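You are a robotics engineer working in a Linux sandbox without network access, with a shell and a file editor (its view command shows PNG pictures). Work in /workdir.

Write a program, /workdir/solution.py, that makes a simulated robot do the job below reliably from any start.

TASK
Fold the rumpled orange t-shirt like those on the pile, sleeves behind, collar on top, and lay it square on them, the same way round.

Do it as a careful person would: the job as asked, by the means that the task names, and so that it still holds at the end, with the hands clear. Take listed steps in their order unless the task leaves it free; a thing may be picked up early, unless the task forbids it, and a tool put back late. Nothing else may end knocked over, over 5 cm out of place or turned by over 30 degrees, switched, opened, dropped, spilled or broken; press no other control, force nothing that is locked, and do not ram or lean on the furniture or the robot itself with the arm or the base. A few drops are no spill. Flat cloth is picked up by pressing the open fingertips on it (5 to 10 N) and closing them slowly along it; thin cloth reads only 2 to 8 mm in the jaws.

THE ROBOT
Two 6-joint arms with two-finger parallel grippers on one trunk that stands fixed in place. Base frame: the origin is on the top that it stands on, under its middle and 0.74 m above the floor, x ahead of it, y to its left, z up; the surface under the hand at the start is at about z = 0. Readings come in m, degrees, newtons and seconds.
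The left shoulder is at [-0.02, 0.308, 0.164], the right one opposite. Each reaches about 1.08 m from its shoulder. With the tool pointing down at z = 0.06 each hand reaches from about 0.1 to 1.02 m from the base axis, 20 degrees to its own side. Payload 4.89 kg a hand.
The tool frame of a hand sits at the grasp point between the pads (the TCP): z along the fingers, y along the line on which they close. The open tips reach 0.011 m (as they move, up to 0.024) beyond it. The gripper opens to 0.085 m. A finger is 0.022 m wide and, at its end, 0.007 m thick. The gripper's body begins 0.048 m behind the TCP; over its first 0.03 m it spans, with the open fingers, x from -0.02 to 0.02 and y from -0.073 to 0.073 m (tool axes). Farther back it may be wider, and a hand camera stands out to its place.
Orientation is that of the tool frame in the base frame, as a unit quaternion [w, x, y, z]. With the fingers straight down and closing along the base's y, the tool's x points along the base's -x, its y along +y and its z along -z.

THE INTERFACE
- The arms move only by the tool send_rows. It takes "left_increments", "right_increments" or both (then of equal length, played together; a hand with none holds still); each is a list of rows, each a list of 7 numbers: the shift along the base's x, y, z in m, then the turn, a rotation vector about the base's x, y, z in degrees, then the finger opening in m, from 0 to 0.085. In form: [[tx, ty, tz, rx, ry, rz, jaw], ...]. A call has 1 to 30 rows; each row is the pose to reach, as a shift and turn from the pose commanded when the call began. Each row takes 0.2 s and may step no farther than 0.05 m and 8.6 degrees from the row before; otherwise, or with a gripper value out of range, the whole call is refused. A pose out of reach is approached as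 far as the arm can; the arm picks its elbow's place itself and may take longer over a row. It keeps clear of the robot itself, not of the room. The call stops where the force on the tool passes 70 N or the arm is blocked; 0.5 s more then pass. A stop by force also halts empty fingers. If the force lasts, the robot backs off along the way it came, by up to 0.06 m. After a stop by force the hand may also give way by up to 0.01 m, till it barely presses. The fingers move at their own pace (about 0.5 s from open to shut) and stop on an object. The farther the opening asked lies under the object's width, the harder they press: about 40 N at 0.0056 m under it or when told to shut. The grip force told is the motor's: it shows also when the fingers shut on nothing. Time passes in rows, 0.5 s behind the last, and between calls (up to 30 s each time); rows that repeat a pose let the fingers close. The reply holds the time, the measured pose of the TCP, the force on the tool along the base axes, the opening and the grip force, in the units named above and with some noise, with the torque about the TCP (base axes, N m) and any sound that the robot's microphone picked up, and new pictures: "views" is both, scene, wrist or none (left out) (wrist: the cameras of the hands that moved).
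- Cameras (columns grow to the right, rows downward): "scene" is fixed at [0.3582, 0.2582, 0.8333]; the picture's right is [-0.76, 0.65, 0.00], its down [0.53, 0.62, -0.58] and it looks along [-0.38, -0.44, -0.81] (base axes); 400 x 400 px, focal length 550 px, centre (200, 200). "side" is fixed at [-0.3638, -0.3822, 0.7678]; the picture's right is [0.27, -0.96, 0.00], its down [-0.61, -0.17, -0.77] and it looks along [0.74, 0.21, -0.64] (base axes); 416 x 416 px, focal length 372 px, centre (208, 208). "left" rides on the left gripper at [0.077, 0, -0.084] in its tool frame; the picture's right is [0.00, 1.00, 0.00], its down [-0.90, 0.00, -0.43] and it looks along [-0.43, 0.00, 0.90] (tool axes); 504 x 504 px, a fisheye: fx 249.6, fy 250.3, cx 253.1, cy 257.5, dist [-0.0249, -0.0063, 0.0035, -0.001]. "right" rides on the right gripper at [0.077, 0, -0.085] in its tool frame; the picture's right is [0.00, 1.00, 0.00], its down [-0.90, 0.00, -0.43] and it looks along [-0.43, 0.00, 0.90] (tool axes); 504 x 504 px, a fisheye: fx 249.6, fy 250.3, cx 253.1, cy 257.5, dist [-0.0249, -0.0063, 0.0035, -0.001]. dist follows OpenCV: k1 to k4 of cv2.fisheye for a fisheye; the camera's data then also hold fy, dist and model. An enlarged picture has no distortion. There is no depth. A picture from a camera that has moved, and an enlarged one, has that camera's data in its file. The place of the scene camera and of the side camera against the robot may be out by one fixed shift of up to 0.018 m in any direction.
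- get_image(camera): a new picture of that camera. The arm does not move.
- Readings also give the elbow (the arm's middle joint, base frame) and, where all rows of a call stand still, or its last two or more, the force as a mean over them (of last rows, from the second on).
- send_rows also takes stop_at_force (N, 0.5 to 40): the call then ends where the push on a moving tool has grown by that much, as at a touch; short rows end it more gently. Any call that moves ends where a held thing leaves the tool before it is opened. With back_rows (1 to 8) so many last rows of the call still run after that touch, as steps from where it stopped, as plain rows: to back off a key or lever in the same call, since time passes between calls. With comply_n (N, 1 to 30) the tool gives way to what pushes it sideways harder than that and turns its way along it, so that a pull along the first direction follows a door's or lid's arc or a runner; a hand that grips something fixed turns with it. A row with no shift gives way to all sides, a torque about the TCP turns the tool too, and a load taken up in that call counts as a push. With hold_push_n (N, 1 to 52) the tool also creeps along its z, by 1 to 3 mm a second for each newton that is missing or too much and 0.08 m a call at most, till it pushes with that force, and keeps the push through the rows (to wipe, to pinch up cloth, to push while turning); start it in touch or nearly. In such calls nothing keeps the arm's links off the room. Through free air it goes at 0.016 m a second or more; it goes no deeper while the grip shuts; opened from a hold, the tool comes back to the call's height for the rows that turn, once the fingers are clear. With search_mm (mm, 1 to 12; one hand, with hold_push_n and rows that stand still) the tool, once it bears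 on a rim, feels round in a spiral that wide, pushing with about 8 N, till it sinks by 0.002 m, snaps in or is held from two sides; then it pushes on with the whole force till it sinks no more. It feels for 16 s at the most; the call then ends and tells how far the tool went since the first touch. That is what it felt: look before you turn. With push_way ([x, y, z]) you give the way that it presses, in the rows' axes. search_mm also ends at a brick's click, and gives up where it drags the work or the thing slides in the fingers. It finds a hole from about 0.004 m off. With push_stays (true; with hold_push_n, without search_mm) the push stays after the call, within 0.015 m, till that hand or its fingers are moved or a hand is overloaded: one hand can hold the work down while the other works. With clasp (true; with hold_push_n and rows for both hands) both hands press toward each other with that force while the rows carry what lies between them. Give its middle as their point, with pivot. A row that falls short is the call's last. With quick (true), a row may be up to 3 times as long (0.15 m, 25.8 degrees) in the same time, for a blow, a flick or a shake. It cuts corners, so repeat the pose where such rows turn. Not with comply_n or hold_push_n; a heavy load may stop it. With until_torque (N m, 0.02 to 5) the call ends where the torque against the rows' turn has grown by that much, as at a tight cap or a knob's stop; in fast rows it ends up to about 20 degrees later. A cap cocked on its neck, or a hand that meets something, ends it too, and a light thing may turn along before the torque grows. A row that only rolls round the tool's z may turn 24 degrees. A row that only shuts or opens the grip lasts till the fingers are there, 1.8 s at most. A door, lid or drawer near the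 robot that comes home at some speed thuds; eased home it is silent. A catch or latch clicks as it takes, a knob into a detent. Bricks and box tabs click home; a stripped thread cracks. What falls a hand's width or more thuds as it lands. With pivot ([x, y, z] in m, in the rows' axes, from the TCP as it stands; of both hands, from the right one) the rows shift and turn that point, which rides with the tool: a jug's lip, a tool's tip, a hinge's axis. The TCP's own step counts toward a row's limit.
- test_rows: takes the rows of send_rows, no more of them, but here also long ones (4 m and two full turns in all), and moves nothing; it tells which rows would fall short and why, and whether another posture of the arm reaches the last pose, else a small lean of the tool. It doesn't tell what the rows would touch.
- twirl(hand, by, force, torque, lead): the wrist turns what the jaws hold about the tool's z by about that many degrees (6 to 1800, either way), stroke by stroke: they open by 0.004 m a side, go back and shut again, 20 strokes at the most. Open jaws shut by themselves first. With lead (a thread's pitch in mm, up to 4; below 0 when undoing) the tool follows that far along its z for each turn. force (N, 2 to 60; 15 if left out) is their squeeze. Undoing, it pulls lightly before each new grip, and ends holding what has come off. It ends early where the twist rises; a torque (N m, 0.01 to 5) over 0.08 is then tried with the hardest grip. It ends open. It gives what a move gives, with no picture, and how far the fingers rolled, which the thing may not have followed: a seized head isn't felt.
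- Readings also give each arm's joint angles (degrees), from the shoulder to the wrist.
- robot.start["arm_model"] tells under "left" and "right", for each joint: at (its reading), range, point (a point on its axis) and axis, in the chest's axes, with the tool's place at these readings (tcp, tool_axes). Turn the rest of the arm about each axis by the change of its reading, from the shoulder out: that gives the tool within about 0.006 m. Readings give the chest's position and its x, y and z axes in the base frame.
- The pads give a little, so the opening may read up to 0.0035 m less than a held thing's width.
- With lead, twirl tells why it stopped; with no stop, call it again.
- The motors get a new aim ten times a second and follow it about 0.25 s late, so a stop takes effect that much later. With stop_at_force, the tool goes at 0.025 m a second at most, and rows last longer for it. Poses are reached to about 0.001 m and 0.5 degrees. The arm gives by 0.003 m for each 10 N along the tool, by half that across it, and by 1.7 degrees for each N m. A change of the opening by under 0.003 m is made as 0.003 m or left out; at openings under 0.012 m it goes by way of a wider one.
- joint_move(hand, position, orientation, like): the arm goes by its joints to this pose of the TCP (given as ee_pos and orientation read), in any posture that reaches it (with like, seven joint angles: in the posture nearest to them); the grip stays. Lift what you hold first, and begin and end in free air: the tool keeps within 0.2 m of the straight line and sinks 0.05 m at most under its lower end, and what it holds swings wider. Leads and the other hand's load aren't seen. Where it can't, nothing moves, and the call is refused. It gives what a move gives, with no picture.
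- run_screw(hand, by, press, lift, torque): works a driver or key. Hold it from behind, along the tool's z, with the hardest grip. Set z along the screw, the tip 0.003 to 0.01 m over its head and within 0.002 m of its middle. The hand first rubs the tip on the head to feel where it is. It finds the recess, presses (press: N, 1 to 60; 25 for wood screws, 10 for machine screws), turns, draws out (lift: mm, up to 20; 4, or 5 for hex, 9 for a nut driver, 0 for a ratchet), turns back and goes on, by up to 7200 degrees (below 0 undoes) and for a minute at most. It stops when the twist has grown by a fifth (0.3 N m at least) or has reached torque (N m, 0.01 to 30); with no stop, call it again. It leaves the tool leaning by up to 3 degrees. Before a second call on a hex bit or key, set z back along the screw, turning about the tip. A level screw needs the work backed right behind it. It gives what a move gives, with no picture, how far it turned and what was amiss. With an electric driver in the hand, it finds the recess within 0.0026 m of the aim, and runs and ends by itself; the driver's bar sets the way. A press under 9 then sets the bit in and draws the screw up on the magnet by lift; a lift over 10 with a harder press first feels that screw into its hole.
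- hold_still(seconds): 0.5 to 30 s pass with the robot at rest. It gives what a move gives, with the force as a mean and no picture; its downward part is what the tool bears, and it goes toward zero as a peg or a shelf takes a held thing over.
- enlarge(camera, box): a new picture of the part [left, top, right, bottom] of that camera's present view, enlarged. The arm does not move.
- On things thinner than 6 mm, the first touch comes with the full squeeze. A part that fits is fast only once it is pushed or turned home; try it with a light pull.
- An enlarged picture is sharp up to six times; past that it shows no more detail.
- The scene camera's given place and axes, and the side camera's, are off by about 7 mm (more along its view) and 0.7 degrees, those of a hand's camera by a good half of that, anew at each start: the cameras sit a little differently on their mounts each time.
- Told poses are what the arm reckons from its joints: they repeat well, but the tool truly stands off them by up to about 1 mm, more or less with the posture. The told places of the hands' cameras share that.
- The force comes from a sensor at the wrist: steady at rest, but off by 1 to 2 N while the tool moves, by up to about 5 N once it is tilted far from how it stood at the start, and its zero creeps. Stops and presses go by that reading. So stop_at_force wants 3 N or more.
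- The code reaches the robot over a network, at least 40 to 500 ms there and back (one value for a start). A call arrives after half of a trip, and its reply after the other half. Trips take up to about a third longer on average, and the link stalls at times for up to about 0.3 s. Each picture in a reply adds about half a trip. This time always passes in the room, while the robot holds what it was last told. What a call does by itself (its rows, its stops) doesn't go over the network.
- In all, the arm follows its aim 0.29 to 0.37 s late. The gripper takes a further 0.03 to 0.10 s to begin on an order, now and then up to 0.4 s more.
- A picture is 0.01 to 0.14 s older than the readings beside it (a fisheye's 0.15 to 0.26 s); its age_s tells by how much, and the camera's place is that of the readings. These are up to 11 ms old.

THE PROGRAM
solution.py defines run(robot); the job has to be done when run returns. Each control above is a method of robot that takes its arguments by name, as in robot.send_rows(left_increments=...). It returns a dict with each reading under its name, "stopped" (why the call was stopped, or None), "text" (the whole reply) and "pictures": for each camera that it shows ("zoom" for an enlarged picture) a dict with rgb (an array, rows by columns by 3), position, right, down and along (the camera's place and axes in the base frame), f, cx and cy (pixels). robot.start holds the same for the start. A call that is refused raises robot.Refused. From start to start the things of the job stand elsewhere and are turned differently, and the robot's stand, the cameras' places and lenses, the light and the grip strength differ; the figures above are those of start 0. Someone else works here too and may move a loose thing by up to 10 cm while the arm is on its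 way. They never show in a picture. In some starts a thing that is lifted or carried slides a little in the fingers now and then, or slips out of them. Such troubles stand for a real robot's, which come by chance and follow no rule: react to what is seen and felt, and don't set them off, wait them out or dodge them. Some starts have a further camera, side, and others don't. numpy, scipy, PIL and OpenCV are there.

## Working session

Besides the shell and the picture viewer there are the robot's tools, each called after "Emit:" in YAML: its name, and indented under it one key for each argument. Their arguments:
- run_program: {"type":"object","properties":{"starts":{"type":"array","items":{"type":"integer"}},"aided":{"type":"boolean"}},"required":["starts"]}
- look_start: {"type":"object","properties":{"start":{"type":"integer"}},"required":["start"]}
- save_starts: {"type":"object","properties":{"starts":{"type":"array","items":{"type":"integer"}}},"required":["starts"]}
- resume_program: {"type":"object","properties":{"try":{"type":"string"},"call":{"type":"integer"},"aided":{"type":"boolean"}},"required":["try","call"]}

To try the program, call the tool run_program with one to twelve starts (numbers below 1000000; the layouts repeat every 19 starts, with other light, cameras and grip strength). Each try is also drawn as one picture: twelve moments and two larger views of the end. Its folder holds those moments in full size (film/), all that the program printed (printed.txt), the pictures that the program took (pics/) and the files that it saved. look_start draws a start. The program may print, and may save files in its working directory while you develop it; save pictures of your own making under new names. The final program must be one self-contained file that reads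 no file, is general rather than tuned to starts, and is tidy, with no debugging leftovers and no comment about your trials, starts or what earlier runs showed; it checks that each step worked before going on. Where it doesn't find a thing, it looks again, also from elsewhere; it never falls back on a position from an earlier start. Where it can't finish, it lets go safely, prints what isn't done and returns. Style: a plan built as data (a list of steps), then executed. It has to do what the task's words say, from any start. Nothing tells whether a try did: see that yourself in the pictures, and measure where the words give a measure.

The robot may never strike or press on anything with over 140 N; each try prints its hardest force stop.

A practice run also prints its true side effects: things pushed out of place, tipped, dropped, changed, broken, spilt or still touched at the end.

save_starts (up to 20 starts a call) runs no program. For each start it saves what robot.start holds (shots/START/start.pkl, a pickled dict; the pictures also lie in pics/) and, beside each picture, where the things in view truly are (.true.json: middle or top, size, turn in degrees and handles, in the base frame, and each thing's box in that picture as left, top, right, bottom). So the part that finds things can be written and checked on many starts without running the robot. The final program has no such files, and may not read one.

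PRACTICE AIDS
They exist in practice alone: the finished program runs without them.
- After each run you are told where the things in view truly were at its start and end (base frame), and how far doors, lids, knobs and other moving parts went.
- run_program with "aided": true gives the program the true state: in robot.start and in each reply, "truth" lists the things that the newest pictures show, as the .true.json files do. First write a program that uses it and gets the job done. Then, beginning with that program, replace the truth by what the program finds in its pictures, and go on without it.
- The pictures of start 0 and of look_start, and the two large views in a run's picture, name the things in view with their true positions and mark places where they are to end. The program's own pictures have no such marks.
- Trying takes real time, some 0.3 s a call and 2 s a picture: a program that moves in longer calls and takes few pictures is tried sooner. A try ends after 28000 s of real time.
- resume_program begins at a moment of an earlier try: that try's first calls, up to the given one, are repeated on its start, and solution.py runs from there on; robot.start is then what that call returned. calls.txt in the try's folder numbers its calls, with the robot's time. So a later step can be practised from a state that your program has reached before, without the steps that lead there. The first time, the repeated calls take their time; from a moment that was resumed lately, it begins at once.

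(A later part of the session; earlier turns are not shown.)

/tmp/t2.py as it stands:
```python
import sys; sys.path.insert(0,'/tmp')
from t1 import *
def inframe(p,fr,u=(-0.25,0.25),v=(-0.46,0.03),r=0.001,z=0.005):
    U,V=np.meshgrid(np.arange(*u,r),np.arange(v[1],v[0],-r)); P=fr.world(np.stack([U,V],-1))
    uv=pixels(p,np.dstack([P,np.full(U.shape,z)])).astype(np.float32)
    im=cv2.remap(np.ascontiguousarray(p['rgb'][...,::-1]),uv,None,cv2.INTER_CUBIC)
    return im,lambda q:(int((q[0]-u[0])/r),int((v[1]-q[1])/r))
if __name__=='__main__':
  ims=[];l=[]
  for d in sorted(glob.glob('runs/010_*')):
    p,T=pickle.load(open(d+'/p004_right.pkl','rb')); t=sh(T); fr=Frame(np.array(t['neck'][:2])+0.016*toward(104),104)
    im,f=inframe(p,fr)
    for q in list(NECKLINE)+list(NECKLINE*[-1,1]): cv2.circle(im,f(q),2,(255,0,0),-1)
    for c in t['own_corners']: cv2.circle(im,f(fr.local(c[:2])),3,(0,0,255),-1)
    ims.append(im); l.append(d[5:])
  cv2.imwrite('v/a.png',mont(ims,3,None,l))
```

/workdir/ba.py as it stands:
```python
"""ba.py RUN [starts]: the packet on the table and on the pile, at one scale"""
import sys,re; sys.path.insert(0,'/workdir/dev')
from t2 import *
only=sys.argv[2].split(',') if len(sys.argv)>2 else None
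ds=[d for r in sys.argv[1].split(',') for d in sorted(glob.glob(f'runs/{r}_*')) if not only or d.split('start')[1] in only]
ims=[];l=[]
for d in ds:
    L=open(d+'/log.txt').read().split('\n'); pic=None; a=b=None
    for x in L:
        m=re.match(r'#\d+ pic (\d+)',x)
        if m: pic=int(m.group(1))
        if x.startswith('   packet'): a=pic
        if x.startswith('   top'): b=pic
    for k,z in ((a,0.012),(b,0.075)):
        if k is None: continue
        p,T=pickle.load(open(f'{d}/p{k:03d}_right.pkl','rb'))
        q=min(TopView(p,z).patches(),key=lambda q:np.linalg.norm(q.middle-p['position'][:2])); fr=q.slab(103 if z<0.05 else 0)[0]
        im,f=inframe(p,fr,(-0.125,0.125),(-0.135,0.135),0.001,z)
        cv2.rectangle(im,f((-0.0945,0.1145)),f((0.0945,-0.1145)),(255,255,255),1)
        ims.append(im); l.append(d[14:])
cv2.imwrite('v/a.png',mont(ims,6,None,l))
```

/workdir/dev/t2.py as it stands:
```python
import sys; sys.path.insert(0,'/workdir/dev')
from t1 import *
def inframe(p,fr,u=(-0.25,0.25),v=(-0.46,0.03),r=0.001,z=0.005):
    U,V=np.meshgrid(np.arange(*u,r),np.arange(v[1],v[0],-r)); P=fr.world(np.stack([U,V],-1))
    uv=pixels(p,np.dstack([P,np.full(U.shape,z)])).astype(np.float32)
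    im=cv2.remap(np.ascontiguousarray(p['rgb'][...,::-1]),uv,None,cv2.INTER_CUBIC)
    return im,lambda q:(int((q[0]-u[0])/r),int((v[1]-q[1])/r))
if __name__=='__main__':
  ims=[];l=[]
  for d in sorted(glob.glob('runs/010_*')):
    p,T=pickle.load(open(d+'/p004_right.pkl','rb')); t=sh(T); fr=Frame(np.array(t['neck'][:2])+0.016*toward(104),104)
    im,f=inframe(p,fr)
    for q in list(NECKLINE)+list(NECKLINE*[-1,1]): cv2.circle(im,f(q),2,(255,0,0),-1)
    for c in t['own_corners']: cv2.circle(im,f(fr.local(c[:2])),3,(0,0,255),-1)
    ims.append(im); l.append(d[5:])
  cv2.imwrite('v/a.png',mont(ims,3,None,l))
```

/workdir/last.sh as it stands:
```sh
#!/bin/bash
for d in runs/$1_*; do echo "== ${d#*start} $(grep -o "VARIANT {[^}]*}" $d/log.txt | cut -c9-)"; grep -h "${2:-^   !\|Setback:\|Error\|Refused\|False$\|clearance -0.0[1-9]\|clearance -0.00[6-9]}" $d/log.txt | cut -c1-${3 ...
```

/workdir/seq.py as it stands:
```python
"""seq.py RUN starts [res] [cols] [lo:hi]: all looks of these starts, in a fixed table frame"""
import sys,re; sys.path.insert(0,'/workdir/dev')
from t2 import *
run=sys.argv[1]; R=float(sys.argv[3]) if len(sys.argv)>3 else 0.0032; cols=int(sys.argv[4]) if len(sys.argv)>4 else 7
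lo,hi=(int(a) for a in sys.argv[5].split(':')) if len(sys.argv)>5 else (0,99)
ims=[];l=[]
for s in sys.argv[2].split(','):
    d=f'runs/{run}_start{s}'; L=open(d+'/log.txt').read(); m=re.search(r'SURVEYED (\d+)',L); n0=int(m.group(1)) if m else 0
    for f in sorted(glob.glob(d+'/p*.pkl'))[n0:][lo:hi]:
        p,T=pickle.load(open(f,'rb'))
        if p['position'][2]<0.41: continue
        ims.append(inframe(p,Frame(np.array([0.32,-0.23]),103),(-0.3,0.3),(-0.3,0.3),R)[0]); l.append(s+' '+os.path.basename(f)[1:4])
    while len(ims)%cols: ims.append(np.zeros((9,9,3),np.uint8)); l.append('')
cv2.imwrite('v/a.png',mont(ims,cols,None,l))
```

Emit:
run_program:
  starts: [126,127,128,129,130,131,132,134,140,142,143,144]
  aided: true

```text
start 126: the program ran to its end; ended at 403 s after 146 calls; force stops 0; side effects: none; picture: runs/030_start126/film.png
truly, at the start (base frame, m): orange t-shirt middle [0.181, -0.136, 0.026], its own corners (two of the hem, then the upper outer ends) [[0.188, -0.119, 0.001], [0.13, -0.151, 0.001], [0.093, -0.172, 0.005], [0.257, -0.073, 0.001]], the middle of its top edge [0.066, -0.133, 0.001], 24% lying open; yellow plug middle [0.164, 0.022, 0.008], turned -90.0 degrees; yellow plug middle [0.164, 0.13, 0.008], turned -90.0 degrees; yellow lead middle [0.13, 0.076, 0.003]; white plug middle [0.167, 0.174, 0.008], turned -90.0 degrees
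truly, at the end (base frame, m): orange t-shirt middle [0.45, -0.348, 0.027], its own corners (two of the hem, then the upper outer ends) [[0.548, -0.316, 0.004], [0.326, -0.381, 0.002], [0.413, -0.34, 0.001], [0.442, -0.31, 0.02]], the middle of its top edge [0.47, -0.348, 0.062], 18% lying open; yellow plug middle [0.164, 0.13, 0.008], turned -90.0 degrees; white plug middle [0.167, 0.174, 0.008], turned -90.0 degrees; folded orange t-shirt middle [0.076, -0.672, 0.052], turned -83.0 degrees; yellow plug middle [0.164, 0.022, 0.008], turned -90.0 degrees; folded orange t-shirt middle [0.087, -0.667, 0.031], turned -83.0 degrees; yellow lead middle [0.13, 0.076, 0.003]; wiring chart middle [0.497, 0.38, 0.133], turned -90.0 degrees; folded orange t-shirt middle [0.084, -0.667, 0.01], turned -83.0 degrees; white plug middle [0.167, 0.282, 0.008], turned -90.0 degrees; white lead middle [0.13, 0.229, 0.003]

start 127: the program ran to its end; ended at 494 s after 210 calls; force stops 0; side effects: none; picture: runs/030_start127/film.png
truly, at the start (base frame, m): orange t-shirt middle [0.267, -0.086, 0.026], its own corners (two of the hem, then the upper outer ends) [[0.272, -0.068, 0.001], [0.217, -0.105, 0.001], [0.182, -0.13, 0.005], [0.336, -0.015, 0.001]], the middle of its top edge [0.152, -0.094, 0.001], 24% lying open; yellow plug middle [0.214, 0.072, 0.008], turned -90.0 degrees; folded orange t-shirt middle [0.159, -0.631, 0.052], turned -98.0 degrees; folded orange t-shirt middle [0.169, -0.64, 0.031], turned -97.0 degrees; yellow lead middle [0.18, 0.126, 0.003]; folded orange t-shirt middle [0.163, -0.636, 0.01], turned -100.0 degrees; yellow plug middle [0.214, 0.18, 0.008], turned -90.0 degrees
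truly, at the end (base frame, m): orange t-shirt middle [0.374, -0.108, 0.013], its own corners (two of the hem, then the upper outer ends) [[0.177, -0.079, 0.008], [0.417, -0.048, 0.016], [0.519, -0.12, 0.007], [0.281, -0.235, 0.001]], the middle of its top edge [0.465, -0.222, 0.002], 46% lying open; folded orange t-shirt middle [0.161, -0.636, 0.052], turned -98.0 degrees; folded orange t-shirt middle [0.168, -0.644, 0.031], turned -97.0 degrees; yellow plug middle [0.214, 0.072, 0.008], turned -90.0 degrees; yellow plug middle [0.214, 0.18, 0.008], turned -90.0 degrees; white plug middle [0.217, 0.224, 0.008], turned -90.0 degrees; folded orange t-shirt middle [0.165, -0.642, 0.01], turned -97.0 degrees; yellow lead middle [0.18, 0.126, 0.003]; white lead middle [0.18, 0.279, 0.003]; white plug middle [0.217, 0.332, 0.008], turned -90.0 degrees; wiring chart middle [0.547, 0.43, 0.133], turned -90.0 degrees

start 128: the program ran to its end; ended at 248 s after 96 calls; force stops 0; side effects: none; picture: runs/030_start128/film.png
truly, at the start (base frame, m): orange t-shirt middle [0.109, -0.175, 0.026], its own corners (two of the hem, then the upper outer ends) [[0.114, -0.157, 0.001], [0.059, -0.194, 0.001], [0.024, -0.218, 0.005], [0.179, -0.105, 0.001]], the middle of its top edge [-0.006, -0.181, 0.001], 24% lying open; yellow plug middle [0.164, 0.022, 0.008], turned -90.0 degrees; yellow plug middle [0.164, 0.13, 0.008], turned -90.0 degrees; yellow lead middle [0.13, 0.076, 0.003]; white plug middle [0.167, 0.174, 0.008], turned -90.0 degrees
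truly, at the end (base frame, m): orange t-shirt middle [0.129, -0.642, 0.076], its own corners (two of the hem, then the upper outer ends) [[0.217, -0.599, 0.069], [0.206, -0.674, 0.08], [0.16, -0.706, 0.081], [0.152, -0.605, 0.08]], the middle of its top edge [0.238, -0.633, 0.064], 25% lying open; folded orange t-shirt middle [0.143, -0.642, 0.052], turned -85.0 degrees; folded orange t-shirt middle [0.155, -0.637, 0.031], turned -85.0 degrees; folded orange t-shirt middle [0.153, -0.636, 0.01], turned -85.0 degrees; yellow plug middle [0.164, 0.13, 0.008], turned -90.0 degrees; white plug middle [0.167, 0.174, 0.008], turned -90.0 degrees; yellow plug middle [0.164, 0.022, 0.008], turned -90.0 degrees; yellow lead middle [0.13, 0.076, 0.003]; wiring chart middle [0.497, 0.38, 0.133], turned -90.0 degrees; white plug middle [0.167, 0.282, 0.008], turned -90.0 degrees; white lead middle [0.13, 0.229, 0.003]

start 129: the program ran to its end; ended at 525 s after 217 calls; force stops 0; side effects: none; picture: runs/030_start129/film.png
truly, at the start (base frame, m): orange t-shirt middle [0.163, -0.159, 0.026], its own corners (two of the hem, then the upper outer ends) [[0.175, -0.144, 0.001], [0.11, -0.16, 0.001], [0.069, -0.17, 0.005], [0.253, -0.117, 0.001]], the middle of its top edge [0.053, -0.125, 0.001], 24% lying open; folded orange t-shirt middle [0.193, -0.648, 0.052], turned -69.0 degrees; folded orange t-shirt middle [0.204, -0.649, 0.031], turned -67.0 degrees; yellow plug middle [0.214, 0.072, 0.008], turned -90.0 degrees; folded orange t-shirt middle [0.197, -0.644, 0.01], turned -70.0 degrees; yellow plug middle [0.214, 0.18, 0.008], turned -90.0 degrees; yellow lead middle [0.18, 0.126, 0.003]
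truly, at the end (base frame, m): orange t-shirt middle [0.378, -0.132, 0.009], its own corners (two of the hem, then the upper outer ends) [[0.48, 0.02, 0.012], [0.548, -0.095, 0.002], [0.413, -0.196, 0.001], [0.183, -0.019, 0.006]], the middle of its top edge [0.253, -0.262, 0.002], 60% lying open; folded orange t-shirt middle [0.196, -0.649, 0.052], turned -72.0 degrees; folded orange t-shirt middle [0.207, -0.648, 0.031], turned -71.0 degrees; folded orange t-shirt middle [0.203, -0.647, 0.01], turned -72.0 degrees; yellow plug middle [0.214, 0.072, 0.008], turned -90.0 degrees; yellow plug middle [0.214, 0.18, 0.008], turned -90.0 degrees; white plug middle [0.217, 0.224, 0.008], turned -90.0 degrees; yellow lead middle [0.18, 0.126, 0.003]; white lead middle [0.18, 0.279, 0.003]; white plug middle [0.217, 0.332, 0.008], turned -90.0 degrees; wiring chart middle [0.547, 0.43, 0.133], turned -90.0 degrees

start 130: the program ran to its end; ended at 439 s after 188 calls; force stops 1, the hardest at 70 N; side effects: none; picture: runs/030_start130/film.png
truly, at the start (base frame, m): orange t-shirt middle [0.241, -0.134, 0.026], its own corners (two of the hem, then the upper outer ends) [[0.252, -0.119, 0.001], [0.187, -0.135, 0.001], [0.146, -0.145, 0.005], [0.33, -0.092, 0.001]], the middle of its top edge [0.13, -0.101, 0.001], 24% lying open; folded orange t-shirt middle [0.226, -0.602, 0.052], turned -71.0 degrees; folded orange t-shirt middle [0.237, -0.601, 0.031], turned -70.0 degrees; folded orange t-shirt middle [0.23, -0.596, 0.01], turned -73.0 degrees; yellow plug middle [0.214, 0.072, 0.008], turned -90.0 degrees; yellow lead middle [0.18, 0.126, 0.003]
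truly, at the end (base frame, m): orange t-shirt middle [0.322, -0.058, 0.016], its own corners (two of the hem, then the upper outer ends) [[0.548, 0.013, 0.006], [0.434, -0.156, 0.005], [0.121, -0.078, 0.01], [0.278, -0.117, 0.018]], the middle of its top edge [0.211, -0.096, 0.003], 37% lying open; folded orange t-shirt middle [0.228, -0.602, 0.052], turned -71.0 degrees; folded orange t-shirt middle [0.238, -0.601, 0.031], turned -70.0 degrees; folded orange t-shirt middle [0.234, -0.6, 0.01], turned -71.0 degrees; yellow plug middle [0.214, 0.072, 0.008], turned -90.0 degrees; yellow plug middle [0.214, 0.18, 0.008], turned -90.0 degrees; white plug middle [0.216, 0.224, 0.008], turned -90.0 degrees; yellow lead middle [0.18, 0.126, 0.003]; white lead middle [0.18, 0.279, 0.003]; white plug middle [0.216, 0.332, 0.008], turned -90.0 degrees; wiring chart middle [0.547, 0.43, 0.133], turned -90.0 degrees

start 131: the program ran to its end; ended at 450 s after 195 calls; force stops 0; side effects: none; picture: runs/030_start131/film.png
truly, at the start (base frame, m): orange t-shirt middle [0.263, -0.092, 0.026], its own corners (two of the hem, then the upper outer ends) [[0.267, -0.073, 0.001], [0.215, -0.115, 0.001], [0.182, -0.141, 0.005], [0.327, -0.016, 0.001]], the middle of its top edge [0.149, -0.107, 0.001], 24% lying open; folded orange t-shirt middle [0.157, -0.645, 0.052], turned -91.0 degrees; folded orange t-shirt middle [0.169, -0.647, 0.031], turned -90.0 degrees; folded orange t-shirt middle [0.162, -0.644, 0.01], turned -93.0 degrees; yellow plug middle [0.214, 0.072, 0.008], turned -90.0 degrees; yellow lead middle [0.18, 0.126, 0.003]; yellow plug middle [0.214, 0.18, 0.008], turned -90.0 degrees
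truly, at the end (base frame, m): orange t-shirt middle [0.336, -0.026, 0.015], its own corners (two of the hem, then the upper outer ends) [[0.139, -0.026, 0.02], [0.129, -0.066, 0.012], [0.286, 0.005, 0.001], [0.439, -0.055, 0.001]], the middle of its top edge [0.497, -0.004, 0.014], 32% lying open; folded orange t-shirt middle [0.157, -0.653, 0.052], turned -90.0 degrees; folded orange t-shirt middle [0.168, -0.654, 0.031], turned -89.0 degrees; yellow plug middle [0.214, 0.072, 0.008], turned -90.0 degrees; yellow plug middle [0.214, 0.18, 0.008], turned -90.0 degrees; folded orange t-shirt middle [0.164, -0.654, 0.01], turned -90.0 degrees; white plug middle [0.216, 0.224, 0.008], turned -90.0 degrees; yellow lead middle [0.18, 0.126, 0.003]; white lead middle [0.18, 0.279, 0.003]; white plug middle [0.216, 0.332, 0.008], turned -90.0 degrees; wiring chart middle [0.547, 0.43, 0.133], turned -90.0 degrees

start 132: the program ran to its end; ended at 374 s after 143 calls; force stops 0; side effects: none; picture: runs/030_start132/film.png
truly, at the start (base frame, m): orange t-shirt middle [0.093, -0.188, 0.026], its own corners (two of the hem, then the upper outer ends) [[0.102, -0.172, 0.001], [0.04, -0.197, 0.001], [0.001, -0.213, 0.005], [0.176, -0.134, 0.001]], the middle of its top edge [-0.021, -0.171, 0.001], 24% lying open; folded orange t-shirt middle [0.135, -0.694, 0.052], turned -81.0 degrees; yellow plug middle [0.164, 0.022, 0.008], turned -90.0 degrees; folded orange t-shirt middle [0.147, -0.689, 0.031], turned -80.0 degrees; folded orange t-shirt middle [0.14, -0.684, 0.01], turned -83.0 degrees; yellow plug middle [0.164, 0.13, 0.008], turned -90.0 degrees; yellow lead middle [0.13, 0.076, 0.003]; white plug middle [0.166, 0.174, 0.008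], turned -90.0 degrees
truly, at the end (base frame, m): orange t-shirt middle [0.32, -0.109, 0.01], its own corners (two of the hem, then the upper outer ends) [[0.075, -0.084, 0.002], [0.156, -0.242, 0.005], [0.472, -0.24, 0.012], [0.345, -0.045, 0.001]], the middle of its top edge [0.449, -0.036, 0.002], 66% lying open; yellow plug middle [0.164, 0.13, 0.008], turned -90.0 degrees; white plug middle [0.166, 0.174, 0.008], turned -90.0 degrees; yellow plug middle [0.164, 0.022, 0.008], turned -90.0 degrees; yellow lead middle [0.13, 0.076, 0.003]; wiring chart middle [0.497, 0.38, 0.133], turned -90.0 degrees; white plug middle [0.166, 0.282, 0.008], turned -90.0 degrees; white lead middle [0.13, 0.229, 0.003]

start 134: the program ran to its end; ended at 209 s after 91 calls; force stops 0; side effects: none; picture: runs/030_start134/film.png
truly, at the start (base frame, m): orange t-shirt middle [0.15, -0.148, 0.026], its own corners (two of the hem, then the upper outer ends) [[0.162, -0.133, 0.001], [0.096, -0.146, 0.001], [0.055, -0.154, 0.005], [0.241, -0.11, 0.001]], the middle of its top edge [0.041, -0.109, 0.001], 24% lying open; folded orange t-shirt middle [0.153, -0.624, 0.052], turned -79.0 degrees; yellow plug middle [0.164, 0.022, 0.008], turned -90.0 degrees; folded orange t-shirt middle [0.165, -0.619, 0.031], turned -78.0 degrees; folded orange t-shirt middle [0.158, -0.615, 0.01], turned -80.0 degrees; yellow plug middle [0.164, 0.13, 0.008], turned -90.0 degrees; yellow lead middle [0.13, 0.076, 0.003]; white plug middle [0.166, 0.174, 0.008], turned -90.0 degrees
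truly, at the end (base frame, m): orange t-shirt middle [0.315, -0.143, 0.014], its own corners (two of the hem, then the upper outer ends) [[0.293, -0.063, 0.004], [0.264, -0.06, 0.006], [0.271, -0.132, 0.023], [0.338, -0.145, 0.016]], the middle of its top edge [0.281, -0.045, 0.002], 27% lying open; folded orange t-shirt middle [0.153, -0.624, 0.052], turned -79.0 degrees; folded orange t-shirt middle [0.165, -0.619, 0.031], turned -78.0 degrees; folded orange t-shirt middle [0.158, -0.615, 0.01], turned -80.0 degrees; yellow plug middle [0.164, 0.13, 0.008], turned -90.0 degrees; white plug middle [0.166, 0.174, 0.008], turned -90.0 degrees; yellow plug middle [0.164, 0.022, 0.008], turned -90.0 degrees; yellow lead middle [0.13, 0.076, 0.003]; wiring chart middle [0.497, 0.38, 0.133], turned -90.0 degrees; white plug middle [0.166, 0.282, 0.008], turned -90.0 degrees; white lead middle [0.13, 0.229, 0.003]

start 140: the program ran to its end; ended at 357 s after 145 calls; force stops 0; side effects: none; picture: runs/030_start140/film.png
truly, at the start (base frame, m): orange t-shirt middle [0.217, -0.18, 0.026], its own corners (two of the hem, then the upper outer ends) [[0.227, -0.164, 0.001], [0.164, -0.186, 0.001], [0.124, -0.2, 0.005], [0.302, -0.13, 0.001]], the middle of its top edge [0.104, -0.158, 0.001], 23% lying open; yellow plug middle [0.164, 0.022, 0.008], turned -90.0 degrees; folded orange t-shirt middle [0.063, -0.622, 0.052], turned -89.0 degrees; yellow plug middle [0.164, 0.13, 0.008], turned -90.0 degrees; folded orange t-shirt middle [0.076, -0.622, 0.031], turned -88.0 degrees; yellow lead middle [0.13, 0.076, 0.003]; white plug middle [0.166, 0.174, 0.008], turned -90.0 degrees
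truly, at the end (base frame, m): orange t-shirt middle [0.334, -0.095, 0.01], its own corners (two of the hem, then the upper outer ends) [[0.212, -0.299, 0.002], [0.521, -0.24, 0.003], [0.425, -0.018, 0.031], [0.103, -0.073, 0.014]], the middle of its top edge [0.337, 0.011, 0.002], 62% lying open; yellow plug middle [0.164, 0.13, 0.008], turned -90.0 degrees; white plug middle [0.166, 0.174, 0.008], turned -90.0 degrees; yellow plug middle [0.164, 0.022, 0.008], turned -90.0 degrees; yellow lead middle [0.13, 0.076, 0.003]; wiring chart middle [0.497, 0.38, 0.133], turned -90.0 degrees; white plug middle [0.166, 0.282, 0.008], turned -90.0 degrees; white lead middle [0.13, 0.229, 0.003]

start 142: the program ran to its end; ended at 232 s after 99 calls; force stops 0; side effects: none; picture: runs/030_start142/film.png
truly, at the start (base frame, m): orange t-shirt middle [0.103, -0.155, 0.026], its own corners (two of the hem, then the upper outer ends) [[0.109, -0.137, 0.001], [0.053, -0.174, 0.001], [0.017, -0.197, 0.005], [0.173, -0.086, 0.001]], the middle of its top edge [-0.012, -0.16, 0.001], 24% lying open; yellow plug middle [0.164, -0.028, 0.008], turned -90.0 degrees; folded orange t-shirt middle [0.116, -0.72, 0.052], turned -80.0 degrees; yellow plug middle [0.164, 0.08, 0.008], turned -90.0 degrees; folded orange t-shirt middle [0.129, -0.715, 0.031], turned -79.0 degrees; wiring chart middle [0.497, 0.33, 0.133], turned -90.0 degrees; yellow lead middle [0.13, 0.026, 0.003]; white plug middle [0.166, 0.124, 0.008], turned -90.0 degrees
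truly, at the end (base frame, m): orange t-shirt middle [0.288, -0.098, 0.009], its own corners (two of the hem, then the upper outer ends) [[0.516, -0.037, 0.017], [0.502, -0.156, 0.008], [0.199, -0.286, 0.008], [0.245, -0.108, 0.011]], the middle of its top edge [0.091, -0.062, 0.006], 53% lying open; folded orange t-shirt middle [0.116, -0.72, 0.052], turned -80.0 degrees; folded orange t-shirt middle [0.129, -0.715, 0.031], turned -79.0 degrees; folded orange t-shirt middle [0.122, -0.711, 0.01], turned -82.0 degrees; wiring chart middle [0.497, 0.33, 0.133], turned -90.0 degrees; white plug middle [0.166, 0.124, 0.008], turned -90.0 degrees; yellow plug middle [0.164, 0.08, 0.008], turned -90.0 degrees; white plug middle [0.166, 0.232, 0.008], turned -90.0 degrees; white lead middle [0.13, 0.179, 0.003]; yellow plug middle [0.164, -0.028, 0.008], turned -90.0 degrees; yellow lead middle [0.13, 0.026, 0.003]

start 143: the program ran to its end; ended at 266 s after 97 calls; force stops 0; side effects: none; picture: runs/030_start143/film.png
truly, at the start (base frame, m): orange t-shirt middle [0.171, -0.208, 0.026], its own corners (two of the hem, then the upper outer ends) [[0.182, -0.193, 0.001], [0.118, -0.211, 0.001], [0.077, -0.222, 0.005], [0.26, -0.164, 0.001]], the middle of its top edge [0.06, -0.178, 0.001], 24% lying open; yellow plug middle [0.164, 0.022, 0.008], turned -90.0 degrees
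truly, at the end (base frame, m): orange t-shirt middle [0.074, -0.676, 0.076], its own corners (two of the hem, then the upper outer ends) [[0.116, -0.591, 0.069], [0.157, -0.693, 0.075], [0.153, -0.716, 0.08], [0.088, -0.632, 0.082]], the middle of its top edge [0.192, -0.639, 0.062], 30% lying open; yellow plug middle [0.164, 0.13, 0.008], turned -90.0 degrees; folded orange t-shirt middle [0.084, -0.677, 0.052], turned -70.0 degrees; white plug middle [0.166, 0.174, 0.008], turned -90.0 degrees; folded orange t-shirt middle [0.094, -0.676, 0.031], turned -70.0 degrees; yellow plug middle [0.164, 0.022, 0.008], turned -90.0 degrees; folded orange t-shirt middle [0.092, -0.675, 0.01], turned -70.0 degrees; yellow lead middle [0.13, 0.076, 0.003]; wiring chart middle [0.497, 0.38, 0.133], turned -90.0 degrees; white plug middle [0.166, 0.282, 0.008], turned -90.0 degrees; white lead middle [0.13, 0.229, 0.003]

start 144: the program ran to its end; ended at 295 s after 102 calls; force stops 0; side effects: none; picture: runs/030_start144/film.png
truly, at the start (base frame, m): orange t-shirt middle [0.182, -0.215, 0.026], its own corners (two of the hem, then the upper outer ends) [[0.188, -0.197, 0.001], [0.131, -0.233, 0.001], [0.096, -0.256, 0.005], [0.253, -0.147, 0.001]], the middle of its top edge [0.067, -0.219, 0.001], 24% lying open; yellow plug middle [0.164, 0.022, 0.008], turned -90.0 degrees; folded orange t-shirt middle [0.076, -0.643, 0.052], turned -70.0 degrees
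truly, at the end (base frame, m): orange t-shirt middle [0.061, -0.656, 0.078], its own corners (two of the hem, then the upper outer ends) [[0.128, -0.566, 0.067], [0.174, -0.659, 0.068], [0.118, -0.705, 0.075], [0.048, -0.63, 0.071]], the middle of its top edge [0.156, -0.622, 0.066], 25% lying open; yellow plug middle [0.164, 0.13, 0.008], turned -90.0 degrees; white plug middle [0.166, 0.174, 0.008], turned -90.0 degrees; folded orange t-shirt middle [0.076, -0.652, 0.052], turned -70.0 degrees; yellow plug middle [0.164, 0.022, 0.008], turned -90.0 degrees; folded orange t-shirt middle [0.085, -0.651, 0.031], turned -69.0 degrees; yellow lead middle [0.13, 0.076, 0.003]; wiring chart middle [0.497, 0.38, 0.133], turned -90.0 degrees; white plug middle [0.166, 0.282, 0.008], turned -90.0 degrees; folded orange t-shirt middle [0.082, -0.649, 0.01], turned -69.0 degrees; white lead middle [0.13, 0.229, 0.003]
```

```bash
cd /workdir; ./last.sh 030 '^   !\|Setback:\|Error\|Refused\|False$\|clearance -0.0[1-9]\|Not done\|   top\|   packet\|   home\|trail\|take off\|again' 125; python3 ba.py 030
```

```text
== 126 {'rise': 0.14, 'power': 2, 'low': -0.105, 'dv': 0, 'off': 1}
   trail 0.382
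   packet [ 0.004 -0.102] 1.3 [0.172 0.214] 0.95
   packet [ 0.004 -0.102] 1.2 [0.172 0.215] 0.95
   top [-0.098 -0.11 ] [0.093 0.118] pile [0.087 0.103] print [-0.001  0.016]
STEP take off True
   trail 0.278
Setback: the shirt does not come open
STEP shake again False
   trail 0.294
Setback: the shirt does not come open
STEP shake again False
   trail 0.223
Setback: the shirt does not come open
STEP shake again False
Not done: shake again
== 127 {'rise': 0.15, 'power': 1, 'low': -0.2, 'dv': -0.012, 'off': 1}
   trail 0.387
   packet [ 0.006 -0.11 ] 3.3 [0.192 0.218] 0.96
   packet [ 0.006 -0.108] 3.3 [0.192 0.219] 0.95
   top [-0.105 -0.109] [0.109 0.102] pile [0.087 0.102] print [ 0.003 -0.005]
STEP take off True
   trail 0.345
STEP shake again False
   trail 0.355
STEP shake again False
   trail 0.357
STEP shake again False
Not done: shake again
== 128 {'rise': 0.14, 'power': 2, 'low': -0.105, 'dv': 0, 'off': 0}
   trail 0.385
   ! right hand out of reach, approached as far as the arm can: row 17 (row 17: the arm would meet the robot's body; short by
   packet [ 0.    -0.107] 0.7 [0.174 0.208] 0.95
   packet [ 0.001 -0.105] 0.7 [0.174 0.207] 0.96
   top [-0.096 -0.113] [0.088 0.106] pile [0.087 0.104] print [-0. -0.]
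   home [ 0.004 -0.003] 2
== 129 {'rise': 0.15, 'power': 1, 'low': -0.2, 'dv': -0.012, 'off': 1}
   trail 0.377
   packet [ 0.004 -0.114] -0.6 [0.192 0.218] 0.96
   packet [ 0.004 -0.112] -0.6 [0.192 0.219] 0.95
   top [-0.106 -0.114] [0.104 0.102] pile [0.087 0.104] print [ 0.006 -0.005]
STEP take off True
   trail 0.362
STEP shake again False
   trail 0.423
STEP shake again False
   trail 0.416
STEP shake again False
Not done: shake again
== 130 {'rise': 0.14, 'power': 2, 'low': -0.105, 'dv': 0, 'off': 0}
   trail 0.406
   packet [ 0.003 -0.108] 1.3 [0.201 0.212] 0.96
   packet [ 0.003 -0.105] 1.3 [0.201 0.211] 0.97
   top [-0.121 -0.111] [0.101 0.108] pile [0.087 0.103] print [-0.004 -0.002]
STEP lay the shirt on the pile False
Setback: the shirt is not to be seen
   trail 0.367
   ! stops so far: 1, the hardest at 70 N
   ! stopped in row 1 (right hand): the force on the tool passed its limit at 70 N (the readings are from after the stop); th
   ! stops so far: 1, the hardest at 70 N
   ! stops so far: 1, the hardest at 70 N
   ! stops so far: 1, the hardest at 70 N
   ! stops so far: 1, the hardest at 70 N
   ! stops so far: 1, the hardest at 70 N
   ! stops so far: 1, the hardest at 70 N
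   ! stops so far: 1, the hardest at 70 N
   ! stops so far: 1, the hardest at 70 N
   ! stops so far: 1, the hardest at 70 N
   ! stops so far: 1, the hardest at 70 N
   ! stops so far: 1, the hardest at 70 N
   ! stops so far: 1, the hardest at 70 N
   ! stops so far: 1, the hardest at 70 N
   ! stops so far: 1, the hardest at 70 N
   ! stops so far: 1, the hardest at 70 N
   ! stops so far: 1, the hardest at 70 N
   ! stops so far: 1, the hardest at 70 N
   ! stops so far: 1, the hardest at 70 N
   ! stops so far: 1, the hardest at 70 N
STEP shake the shirt out False
   ! stops so far: 1, the hardest at 70 N
   ! stops so far: 1, the hardest at 70 N
   ! stops so far: 1, the hardest at 70 N
   ! stops so far: 1, the hardest at 70 N
   ! stops so far: 1, the hardest at 70 N
   ! stops so far: 1, the hardest at 70 N
   ! stops so far: 1, the hardest at 70 N
   ! stops so far: 1, the hardest at 70 N
   trail 0.400
   ! stops so far: 1, the hardest at 70 N
   ! stops so far: 1, the hardest at 70 N
   ! stops so far: 1, the hardest at 70 N
   ! stops so far: 1, the hardest at 70 N
   ! stops so far: 1, the hardest at 70 N
   ! stops so far: 1, the hardest at 70 N
   ! stops so far: 1, the hardest at 70 N
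   ! stops so far: 1, the hardest at 70 N
   ! stops so far: 1, the hardest at 70 N
   ! stops so far: 1, the hardest at 70 N
   ! stops so far: 1, the hardest at 70 N
   ! stops so far: 1, the hardest at 70 N
   ! stops so far: 1, the hardest at 70 N
   ! stops so far: 1, the hardest at 70 N
   ! stops so far: 1, the hardest at 70 N
   ! stops so far: 1, the hardest at 70 N
   ! stops so far: 1, the hardest at 70 N
   ! stops so far: 1, the hardest at 70 N
   ! stops so far: 1, the hardest at 70 N
   ! stops so far: 1, the hardest at 70 N
   ! stops so far: 1, the hardest at 70 N
   ! stops so far: 1, the hardest at 70 N
STEP shake the shirt out False
   ! stops so far: 1, the hardest at 70 N
Not done: shake the shirt out; spread it face down; fold the far side in; fold the near side in; fold the hem up; slide the p
== 131 {'rise': 0.15, 'power': 1, 'low': -0.105, 'dv': 0, 'off': 1}
   trail 0.399
   packet [ 0.002 -0.115] 1.8 [0.178 0.212] 0.96
   packet [ 0.002 -0.113] 1.9 [0.178 0.212] 0.96
   top [-0.084 -0.109] [0.1   0.111] pile [0.087 0.104] print [0.008 0.005]
STEP take off True
   trail 0.285
Setback: the shirt does not come open
STEP shake again False
   trail 0.343
STEP shake again False
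   trail 0.385
STEP shake again False
Not done: shake again
== 132 {'rise': 0.14, 'power': 2, 'low': -0.105, 'dv': 0, 'off': 1}
   trail 0.402
   packet [ 0.003 -0.106] -4.2 [0.171 0.211] 0.96
   packet [ 0.003 -0.105] -4.4 [0.171 0.211] 0.96
   top [-0.096 -0.111] [0.089 0.11 ] pile [0.087 0.103] print [0.001 0.012]
STEP take off True
   trail 0.407
STEP shake again True
== 134 {'rise': 0.15, 'power': 1, 'low': -0.2, 'dv': -0.012, 'off': 1}
   trail 0.394
STEP fold the far side in False
   ! right hand out of reach, approached as far as the arm can: row 17 (row 17: the arm would meet the robot's body; short by
Setback: an arm did not get through: too little room
STEP fold the near side in False
   clearance -0.010 ['fold_side', 'take_and_lay', 'pinch', 'move_in_turn'] right node 7/7 pile [ 0.23 -0.46  0.01] -34 [-13. 
   ! right hand out of reach, approached as far as the arm can: row 12 (row 12: the arm would meet the robot's body; short by
Setback: the left hand holds no cloth
STEP fold the hem up False
Not done: make room on the table; shake the shirt out; spread it face down; fold the far side in; fold the near side in; fold
== 140 {'rise': 0.15, 'power': 1, 'low': -0.105, 'dv': 0, 'off': 1}
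   trail 0.388
   packet [ 0.003 -0.115] 2.0 [0.172 0.213] 0.96
   packet [ 0.004 -0.111] 2.0 [0.171 0.213] 0.96
   top [-0.097 -0.112] [0.088 0.112] pile [0.088 0.104] print [0.007 0.002]
STEP take off True
   trail 0.281
Setback: the shirt does not come open
STEP shake again False
   trail 0.357
STEP shake again True
== 142 {'rise': 0.15, 'power': 1, 'low': -0.2, 'dv': -0.012, 'off': 1}
   trail 0.390
   clearance -0.012 ['<lambda>', 'fold_side', 'take_and_lay', 'carry'] left node 5/5 other [ 0.31 -0.2   0.03] -73 [32.  8.]
   clearance -0.012 ['<lambda>', 'fold_side', 'take_and_lay', 'carry'] right node 5/5 other [ 0.42 -0.43  0.02] -53 [16. 48.]
   ! left hand out of reach, approached as far as the arm can: row 10 (row 10: the arm would meet the other arm; short by 0.0
Setback: an arm did not get through: too little room
STEP fold the far side in False
STEP fold the far side in False
   trail 0.383
STEP shake the shirt out False
Not done: shake the shirt out; spread it face down; fold the far side in; fold the near side in; fold the hem up; slide the p
== 143 {'rise': 0.14, 'power': 2, 'low': -0.105, 'dv': 0, 'off': 0}
   trail 0.396
   packet [ 0.    -0.109] 0.4 [0.184 0.223] 0.96
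   packet [ 0.001 -0.109] 0.4 [0.184 0.223] 0.96
   top [-0.104 -0.117] [0.094 0.12 ] pile [0.09  0.106] print [-0.002  0.019]
   home [0.007 0.001] -1
== 144 {'rise': 0.15, 'power': 1, 'low': -0.105, 'dv': 0, 'off': 0}
   trail 0.387
   packet [ 0.001 -0.108] -0.9 [0.173 0.216] 0.96
   packet [ 0.001 -0.108] -0.9 [0.172 0.216] 0.96
   top [-0.1   -0.111] [0.088 0.099] pile [0.087 0.103] print [ 0. -0.]
   home [ 0.002 -0.009] 1
```

View /workdir/v/a.png

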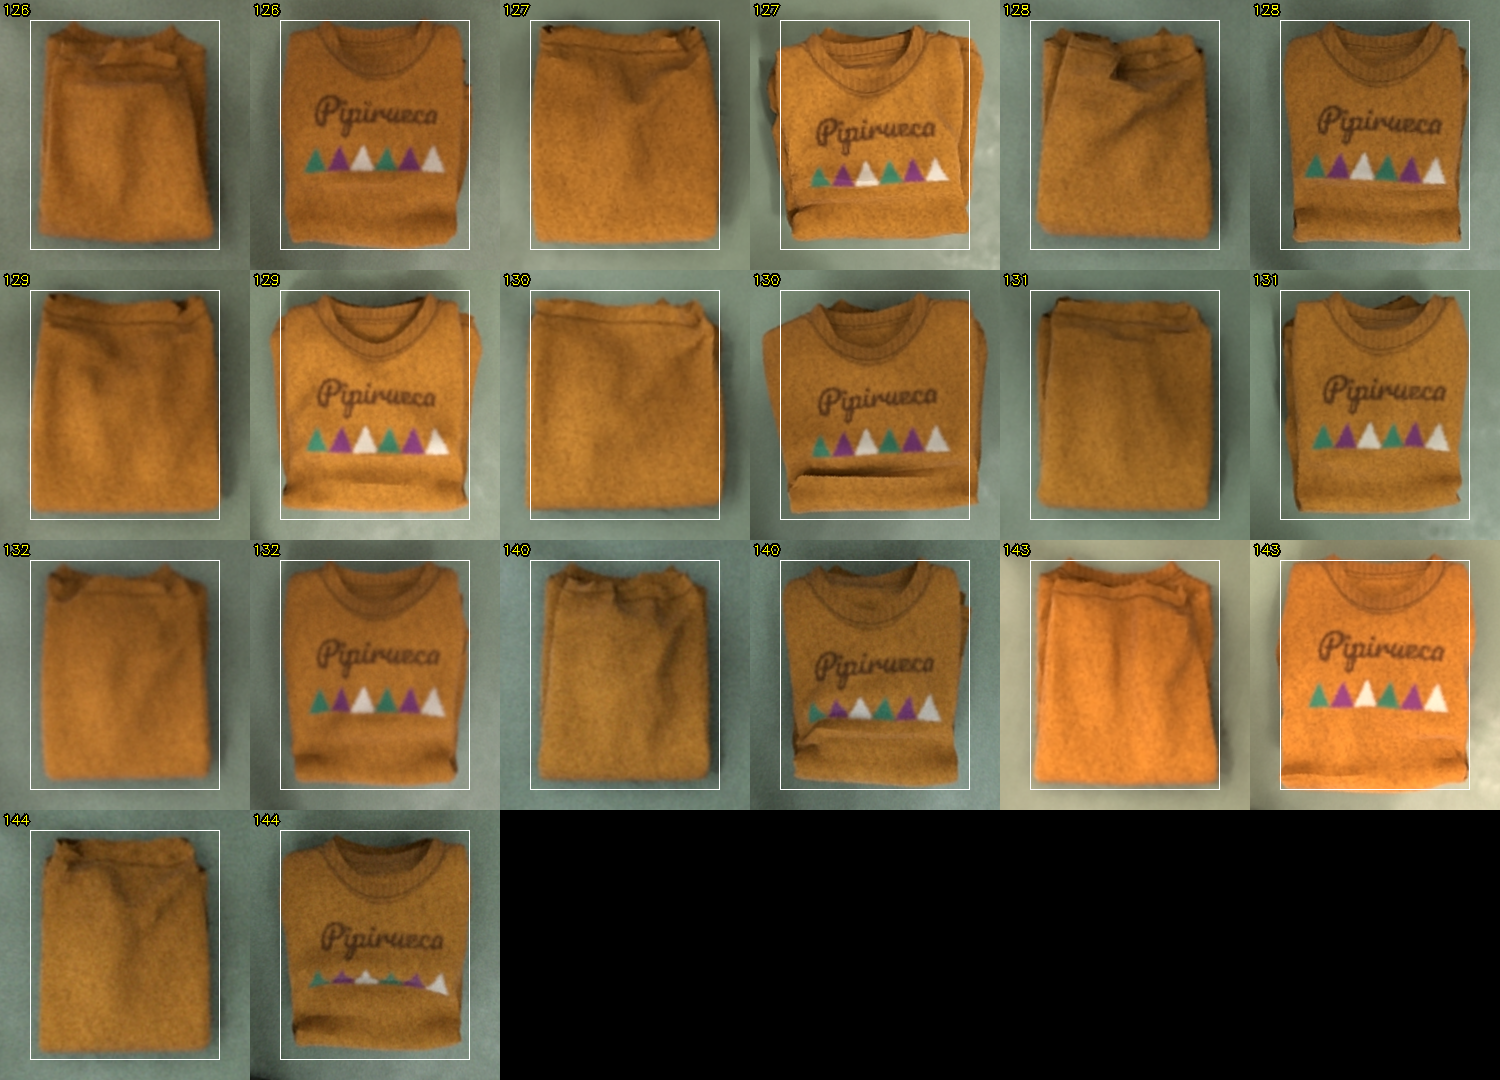

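```bash
cd /workdir; sed -n '/MARK 3/,$p' runs/030_start134/log.txt | grep -v "^#.* w0.08" | cut -c1-165 | head -48; python3 seq.py 030 134,142 0.0034 8 0:24
```

```text
MARK 3 call 40
#41 t=97.0 real=11 cpu=1.3 n=14 L [0.492, -0.097, 0.031] F[-0.3, 0.6, 1.1] w0.0299 g0.4 R [0.516, -0.392, 0.031] F[0.1, -0.2, -0.2] w0.0295 g0.1 
#42 t=98.7 real=20 cpu=0.0 n=4 L [0.492, -0.097, 0.028] F[-0.5, 0.5, 4.2] w0.0299 g0.2 R [0.516, -0.392, 0.026] F[-1.2, -0.6, 8.6] w0.0299 g0.4 
#43 t=100.0 real=18 cpu=0.0 n=1 L [0.492, -0.097, 0.029] F[-1.6, 0.1, 3.6] w0.0022 g28.7 R [0.516, -0.392, 0.027] F[-2.5, -0.6, 10.7] w0.0032 g28.9 
#44 t=102.8 real=52 cpu=0.1 n=9 L [0.303, -0.159, 0.043] F[-0.5, -0.6, -0.4] w0.0014 g28.9 R [0.41, -0.428, 0.03] F[-0.5, 0.2, 1.6] w0.0029 g28.4 
#45 t=104.1 real=16 cpu=0.0 n=1 L [0.303, -0.16, 0.044] F[-0.1, -0.5, -0.3] w0.0295 g0.0 R [0.41, -0.428, 0.031] F[-0.6, -0.4, 3.3] w0.031 g0.0 
#46 t=105.9 real=12 cpu=0.0 n=3 L [0.279, -0.164, 0.117] F[-0.7, 0.0, -1.0] w0.0295 g0.1 R [0.384, -0.43, 0.104] F[-1.0, -0.4, 0.0] w0.0299 g0.0 
#48 pic 10 right
   reaches [[60, 73, 83, 88, 93, 97, 100, 107, 114]] line 0.088 length 0.431
STEP fold the far side in False
#50 pic 11 right
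#52 t=118.9 real=11 cpu=0.2 n=14 L [0.401, -0.061, 0.03] F[-0.1, -0.3, 1.0] w0.0299 g0.1 
#53 t=120.7 real=22 cpu=0.0 n=4 L [0.401, -0.061, 0.028] F[-0.6, 0.1, 5.2] w0.0302 g0.8 
#54 t=122.0 real=16 cpu=0.0 n=1 L [0.401, -0.061, 0.029] F[-0.6, -0.7, 5.0] w0.0032 g28.6 
#55 t=124.2 real=28 cpu=0.0 n=6 L [0.377, -0.086, 0.042] F[0.3, -1.7, 0.5] w0.0032 g28.8 
#56 t=125.5 real=15 cpu=0.0 n=1 L [0.377, -0.086, 0.042] F[0.5, -1.9, 0.5] w0.0299 g0.0 
#57 t=127.0 real=15 cpu=0.0 n=3 L [0.348, -0.092, 0.113] F[0.0, -2.0, -0.1] w0.0302 g0.0 
#59 pic 12 right
   reaches [[54, 66, 79, 85, 92, 96, 101, 107, 109]] line 0.088 length 0.429
STEP fold the far side in True
MARK 4 call 59
#60 t=137.0 real=11 cpu=1.4 n=17 L [0.126, -0.162, 0.03] F[-2.1, 1.1, 3.7] w0.0299 g0.5 R [0.24, -0.464, 0.042] F[0.1, 0.5, 1.2] w0.0302 g0.0 
   ! right hand out of reach, approached as far as the arm can: row 17 (row 17: the arm would meet the robot's body; short by 0.012 m and 1.0 degrees)
Setback: an arm did not get through: too little room
STEP fold the near side in False
#61 t=138.5 real=15 cpu=0.0 n=3 L [0.166, -0.162, 0.056] F[-2.3, 1.0, -0.9] w0.0295 g0.1 
#62 t=140.3 real=4 cpu=0.0 n=4 R [0.28, -0.504, 0.069] F[0.0, 1.2, 0.9] w0.0302 g0.1 
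#63 t=142.1 real=2 cpu=0.0 n=4 L [0.166, -0.162, 0.131] F[-1.7, 0.9, -1.6] w0.0295 g0.1 
#64 t=143.8 real=2 cpu=0.0 n=4 R [0.28, -0.504, 0.132] F[0.0, 1.1, 0.7] w0.0302 g0.1 
#66 pic 13 right
   reaches [[54, 66, 78, 85, 91, 96, 101, 107, 108]] line 0.088 length 0.429
#67 t=153.8 real=11 cpu=1.3 n=17 L [0.131, -0.167, 0.03] F[-2.4, 2.1, 3.7] w0.0295 g0.2 
   clearance -0.010 ['fold_side', 'take_and_lay', 'pinch', 'move_in_turn'] right node 7/7 pile [ 0.23 -0.46  0.01] -34 [-13.   9.]
#68 t=157.2 real=36 cpu=0.1 n=12 R [0.238, -0.465, 0.034] F[0.3, 1.0, 1.4] w0.0302 g0.0 
   ! right hand out of reach, approached as far as the arm can: row 12 (row 12: the arm would meet the robot's body; short by 0.004 m and 1.0 degrees)
#69 t=158.9 real=19 cpu=0.0 n=4 L [0.132, -0.167, 0.03] F[-2.6, 2.6, 6.9] w0.0299 g0.1 R [0.238, -0.465, 0.031] F[0.0, 0.8, 1.2] w0.0302 g0.0 
#70 t=160.6 real=20 cpu=0.0 n=4 R [0.238, -0.465, 0.028] F[0.0, 0.7, 2.2] w0.0302 g0.0 
#71 t=162.4 real=16 cpu=0.0 n=4 R [0.239, -0.465, 0.027] F[-1.4, 1.2, 8.4] w0.0302 g0.3 
#72 t=163.7 real=14 cpu=0.0 n=1 L [0.131, -0.167, 0.03] F[-0.9, 1.1, 4.6] w0.0029 g28.9 R [0.238, -0.466, 0.028] F[0.9, 1.2, 6.0] w0.0029 g29.0 
#73 t=166.3 real=32 cpu=0.1 n=8 L [0.324, -0.136, 0.041] F[-0.3, -0.2, 0.8] w0.0029 g28.9 R [0.392, -0.413, 0.034] F[0.6, 0.8, 1.5] w0.0029 g28.9 
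#74 t=167.6 real=16 cpu=0.0 n=1 L [0.324, -0.136, 0.041] F[-0.7, -0.1, 0.8] w0.0295 g0.0 R [0.392, -0.414, 0.035] F[0.7, 0.3, 2.0] w0.0295 g0.0 
#75 t=169.3 real=17 cpu=0.0 n=3 L [0.351, -0.129, 0.113] F[-0.7, 0.3, 0.2] w0.0295 g0.2 R [0.418, -0.405, 0.107] F[0.7, 0.7, 0.7] w0.0295 g0.1 
#77 pic 14 right
   reaches [[73, 78, 81, 82, 83, 84, 84, 84, 83], [69, 79, 87, 91, 95, 98, 101, 106, 108]] line 0.088 length 0.435
STEP fold the near side in True
MARK 5 call 77
#78 t=180.2 real=11 cpu=1.4 n=20 L [0.449, -0.414, 0.031] F[-1.6, 0.6, 1.2] w0.036 g0.3 R [0.334, -0.45, 0.032] F[-1.0, 0.2, 0.2] w0.0364 g0.0 
#79 t=182.0 real=17 cpu=0.0 n=4 L [0.449, -0.414, 0.028] F[-1.0, -0.4, 5.9] w0.036 g0.2 R [0.334, -0.451, 0.026] F[-1.5, 0.5, 7.7] w0.0367 g1.1 
```

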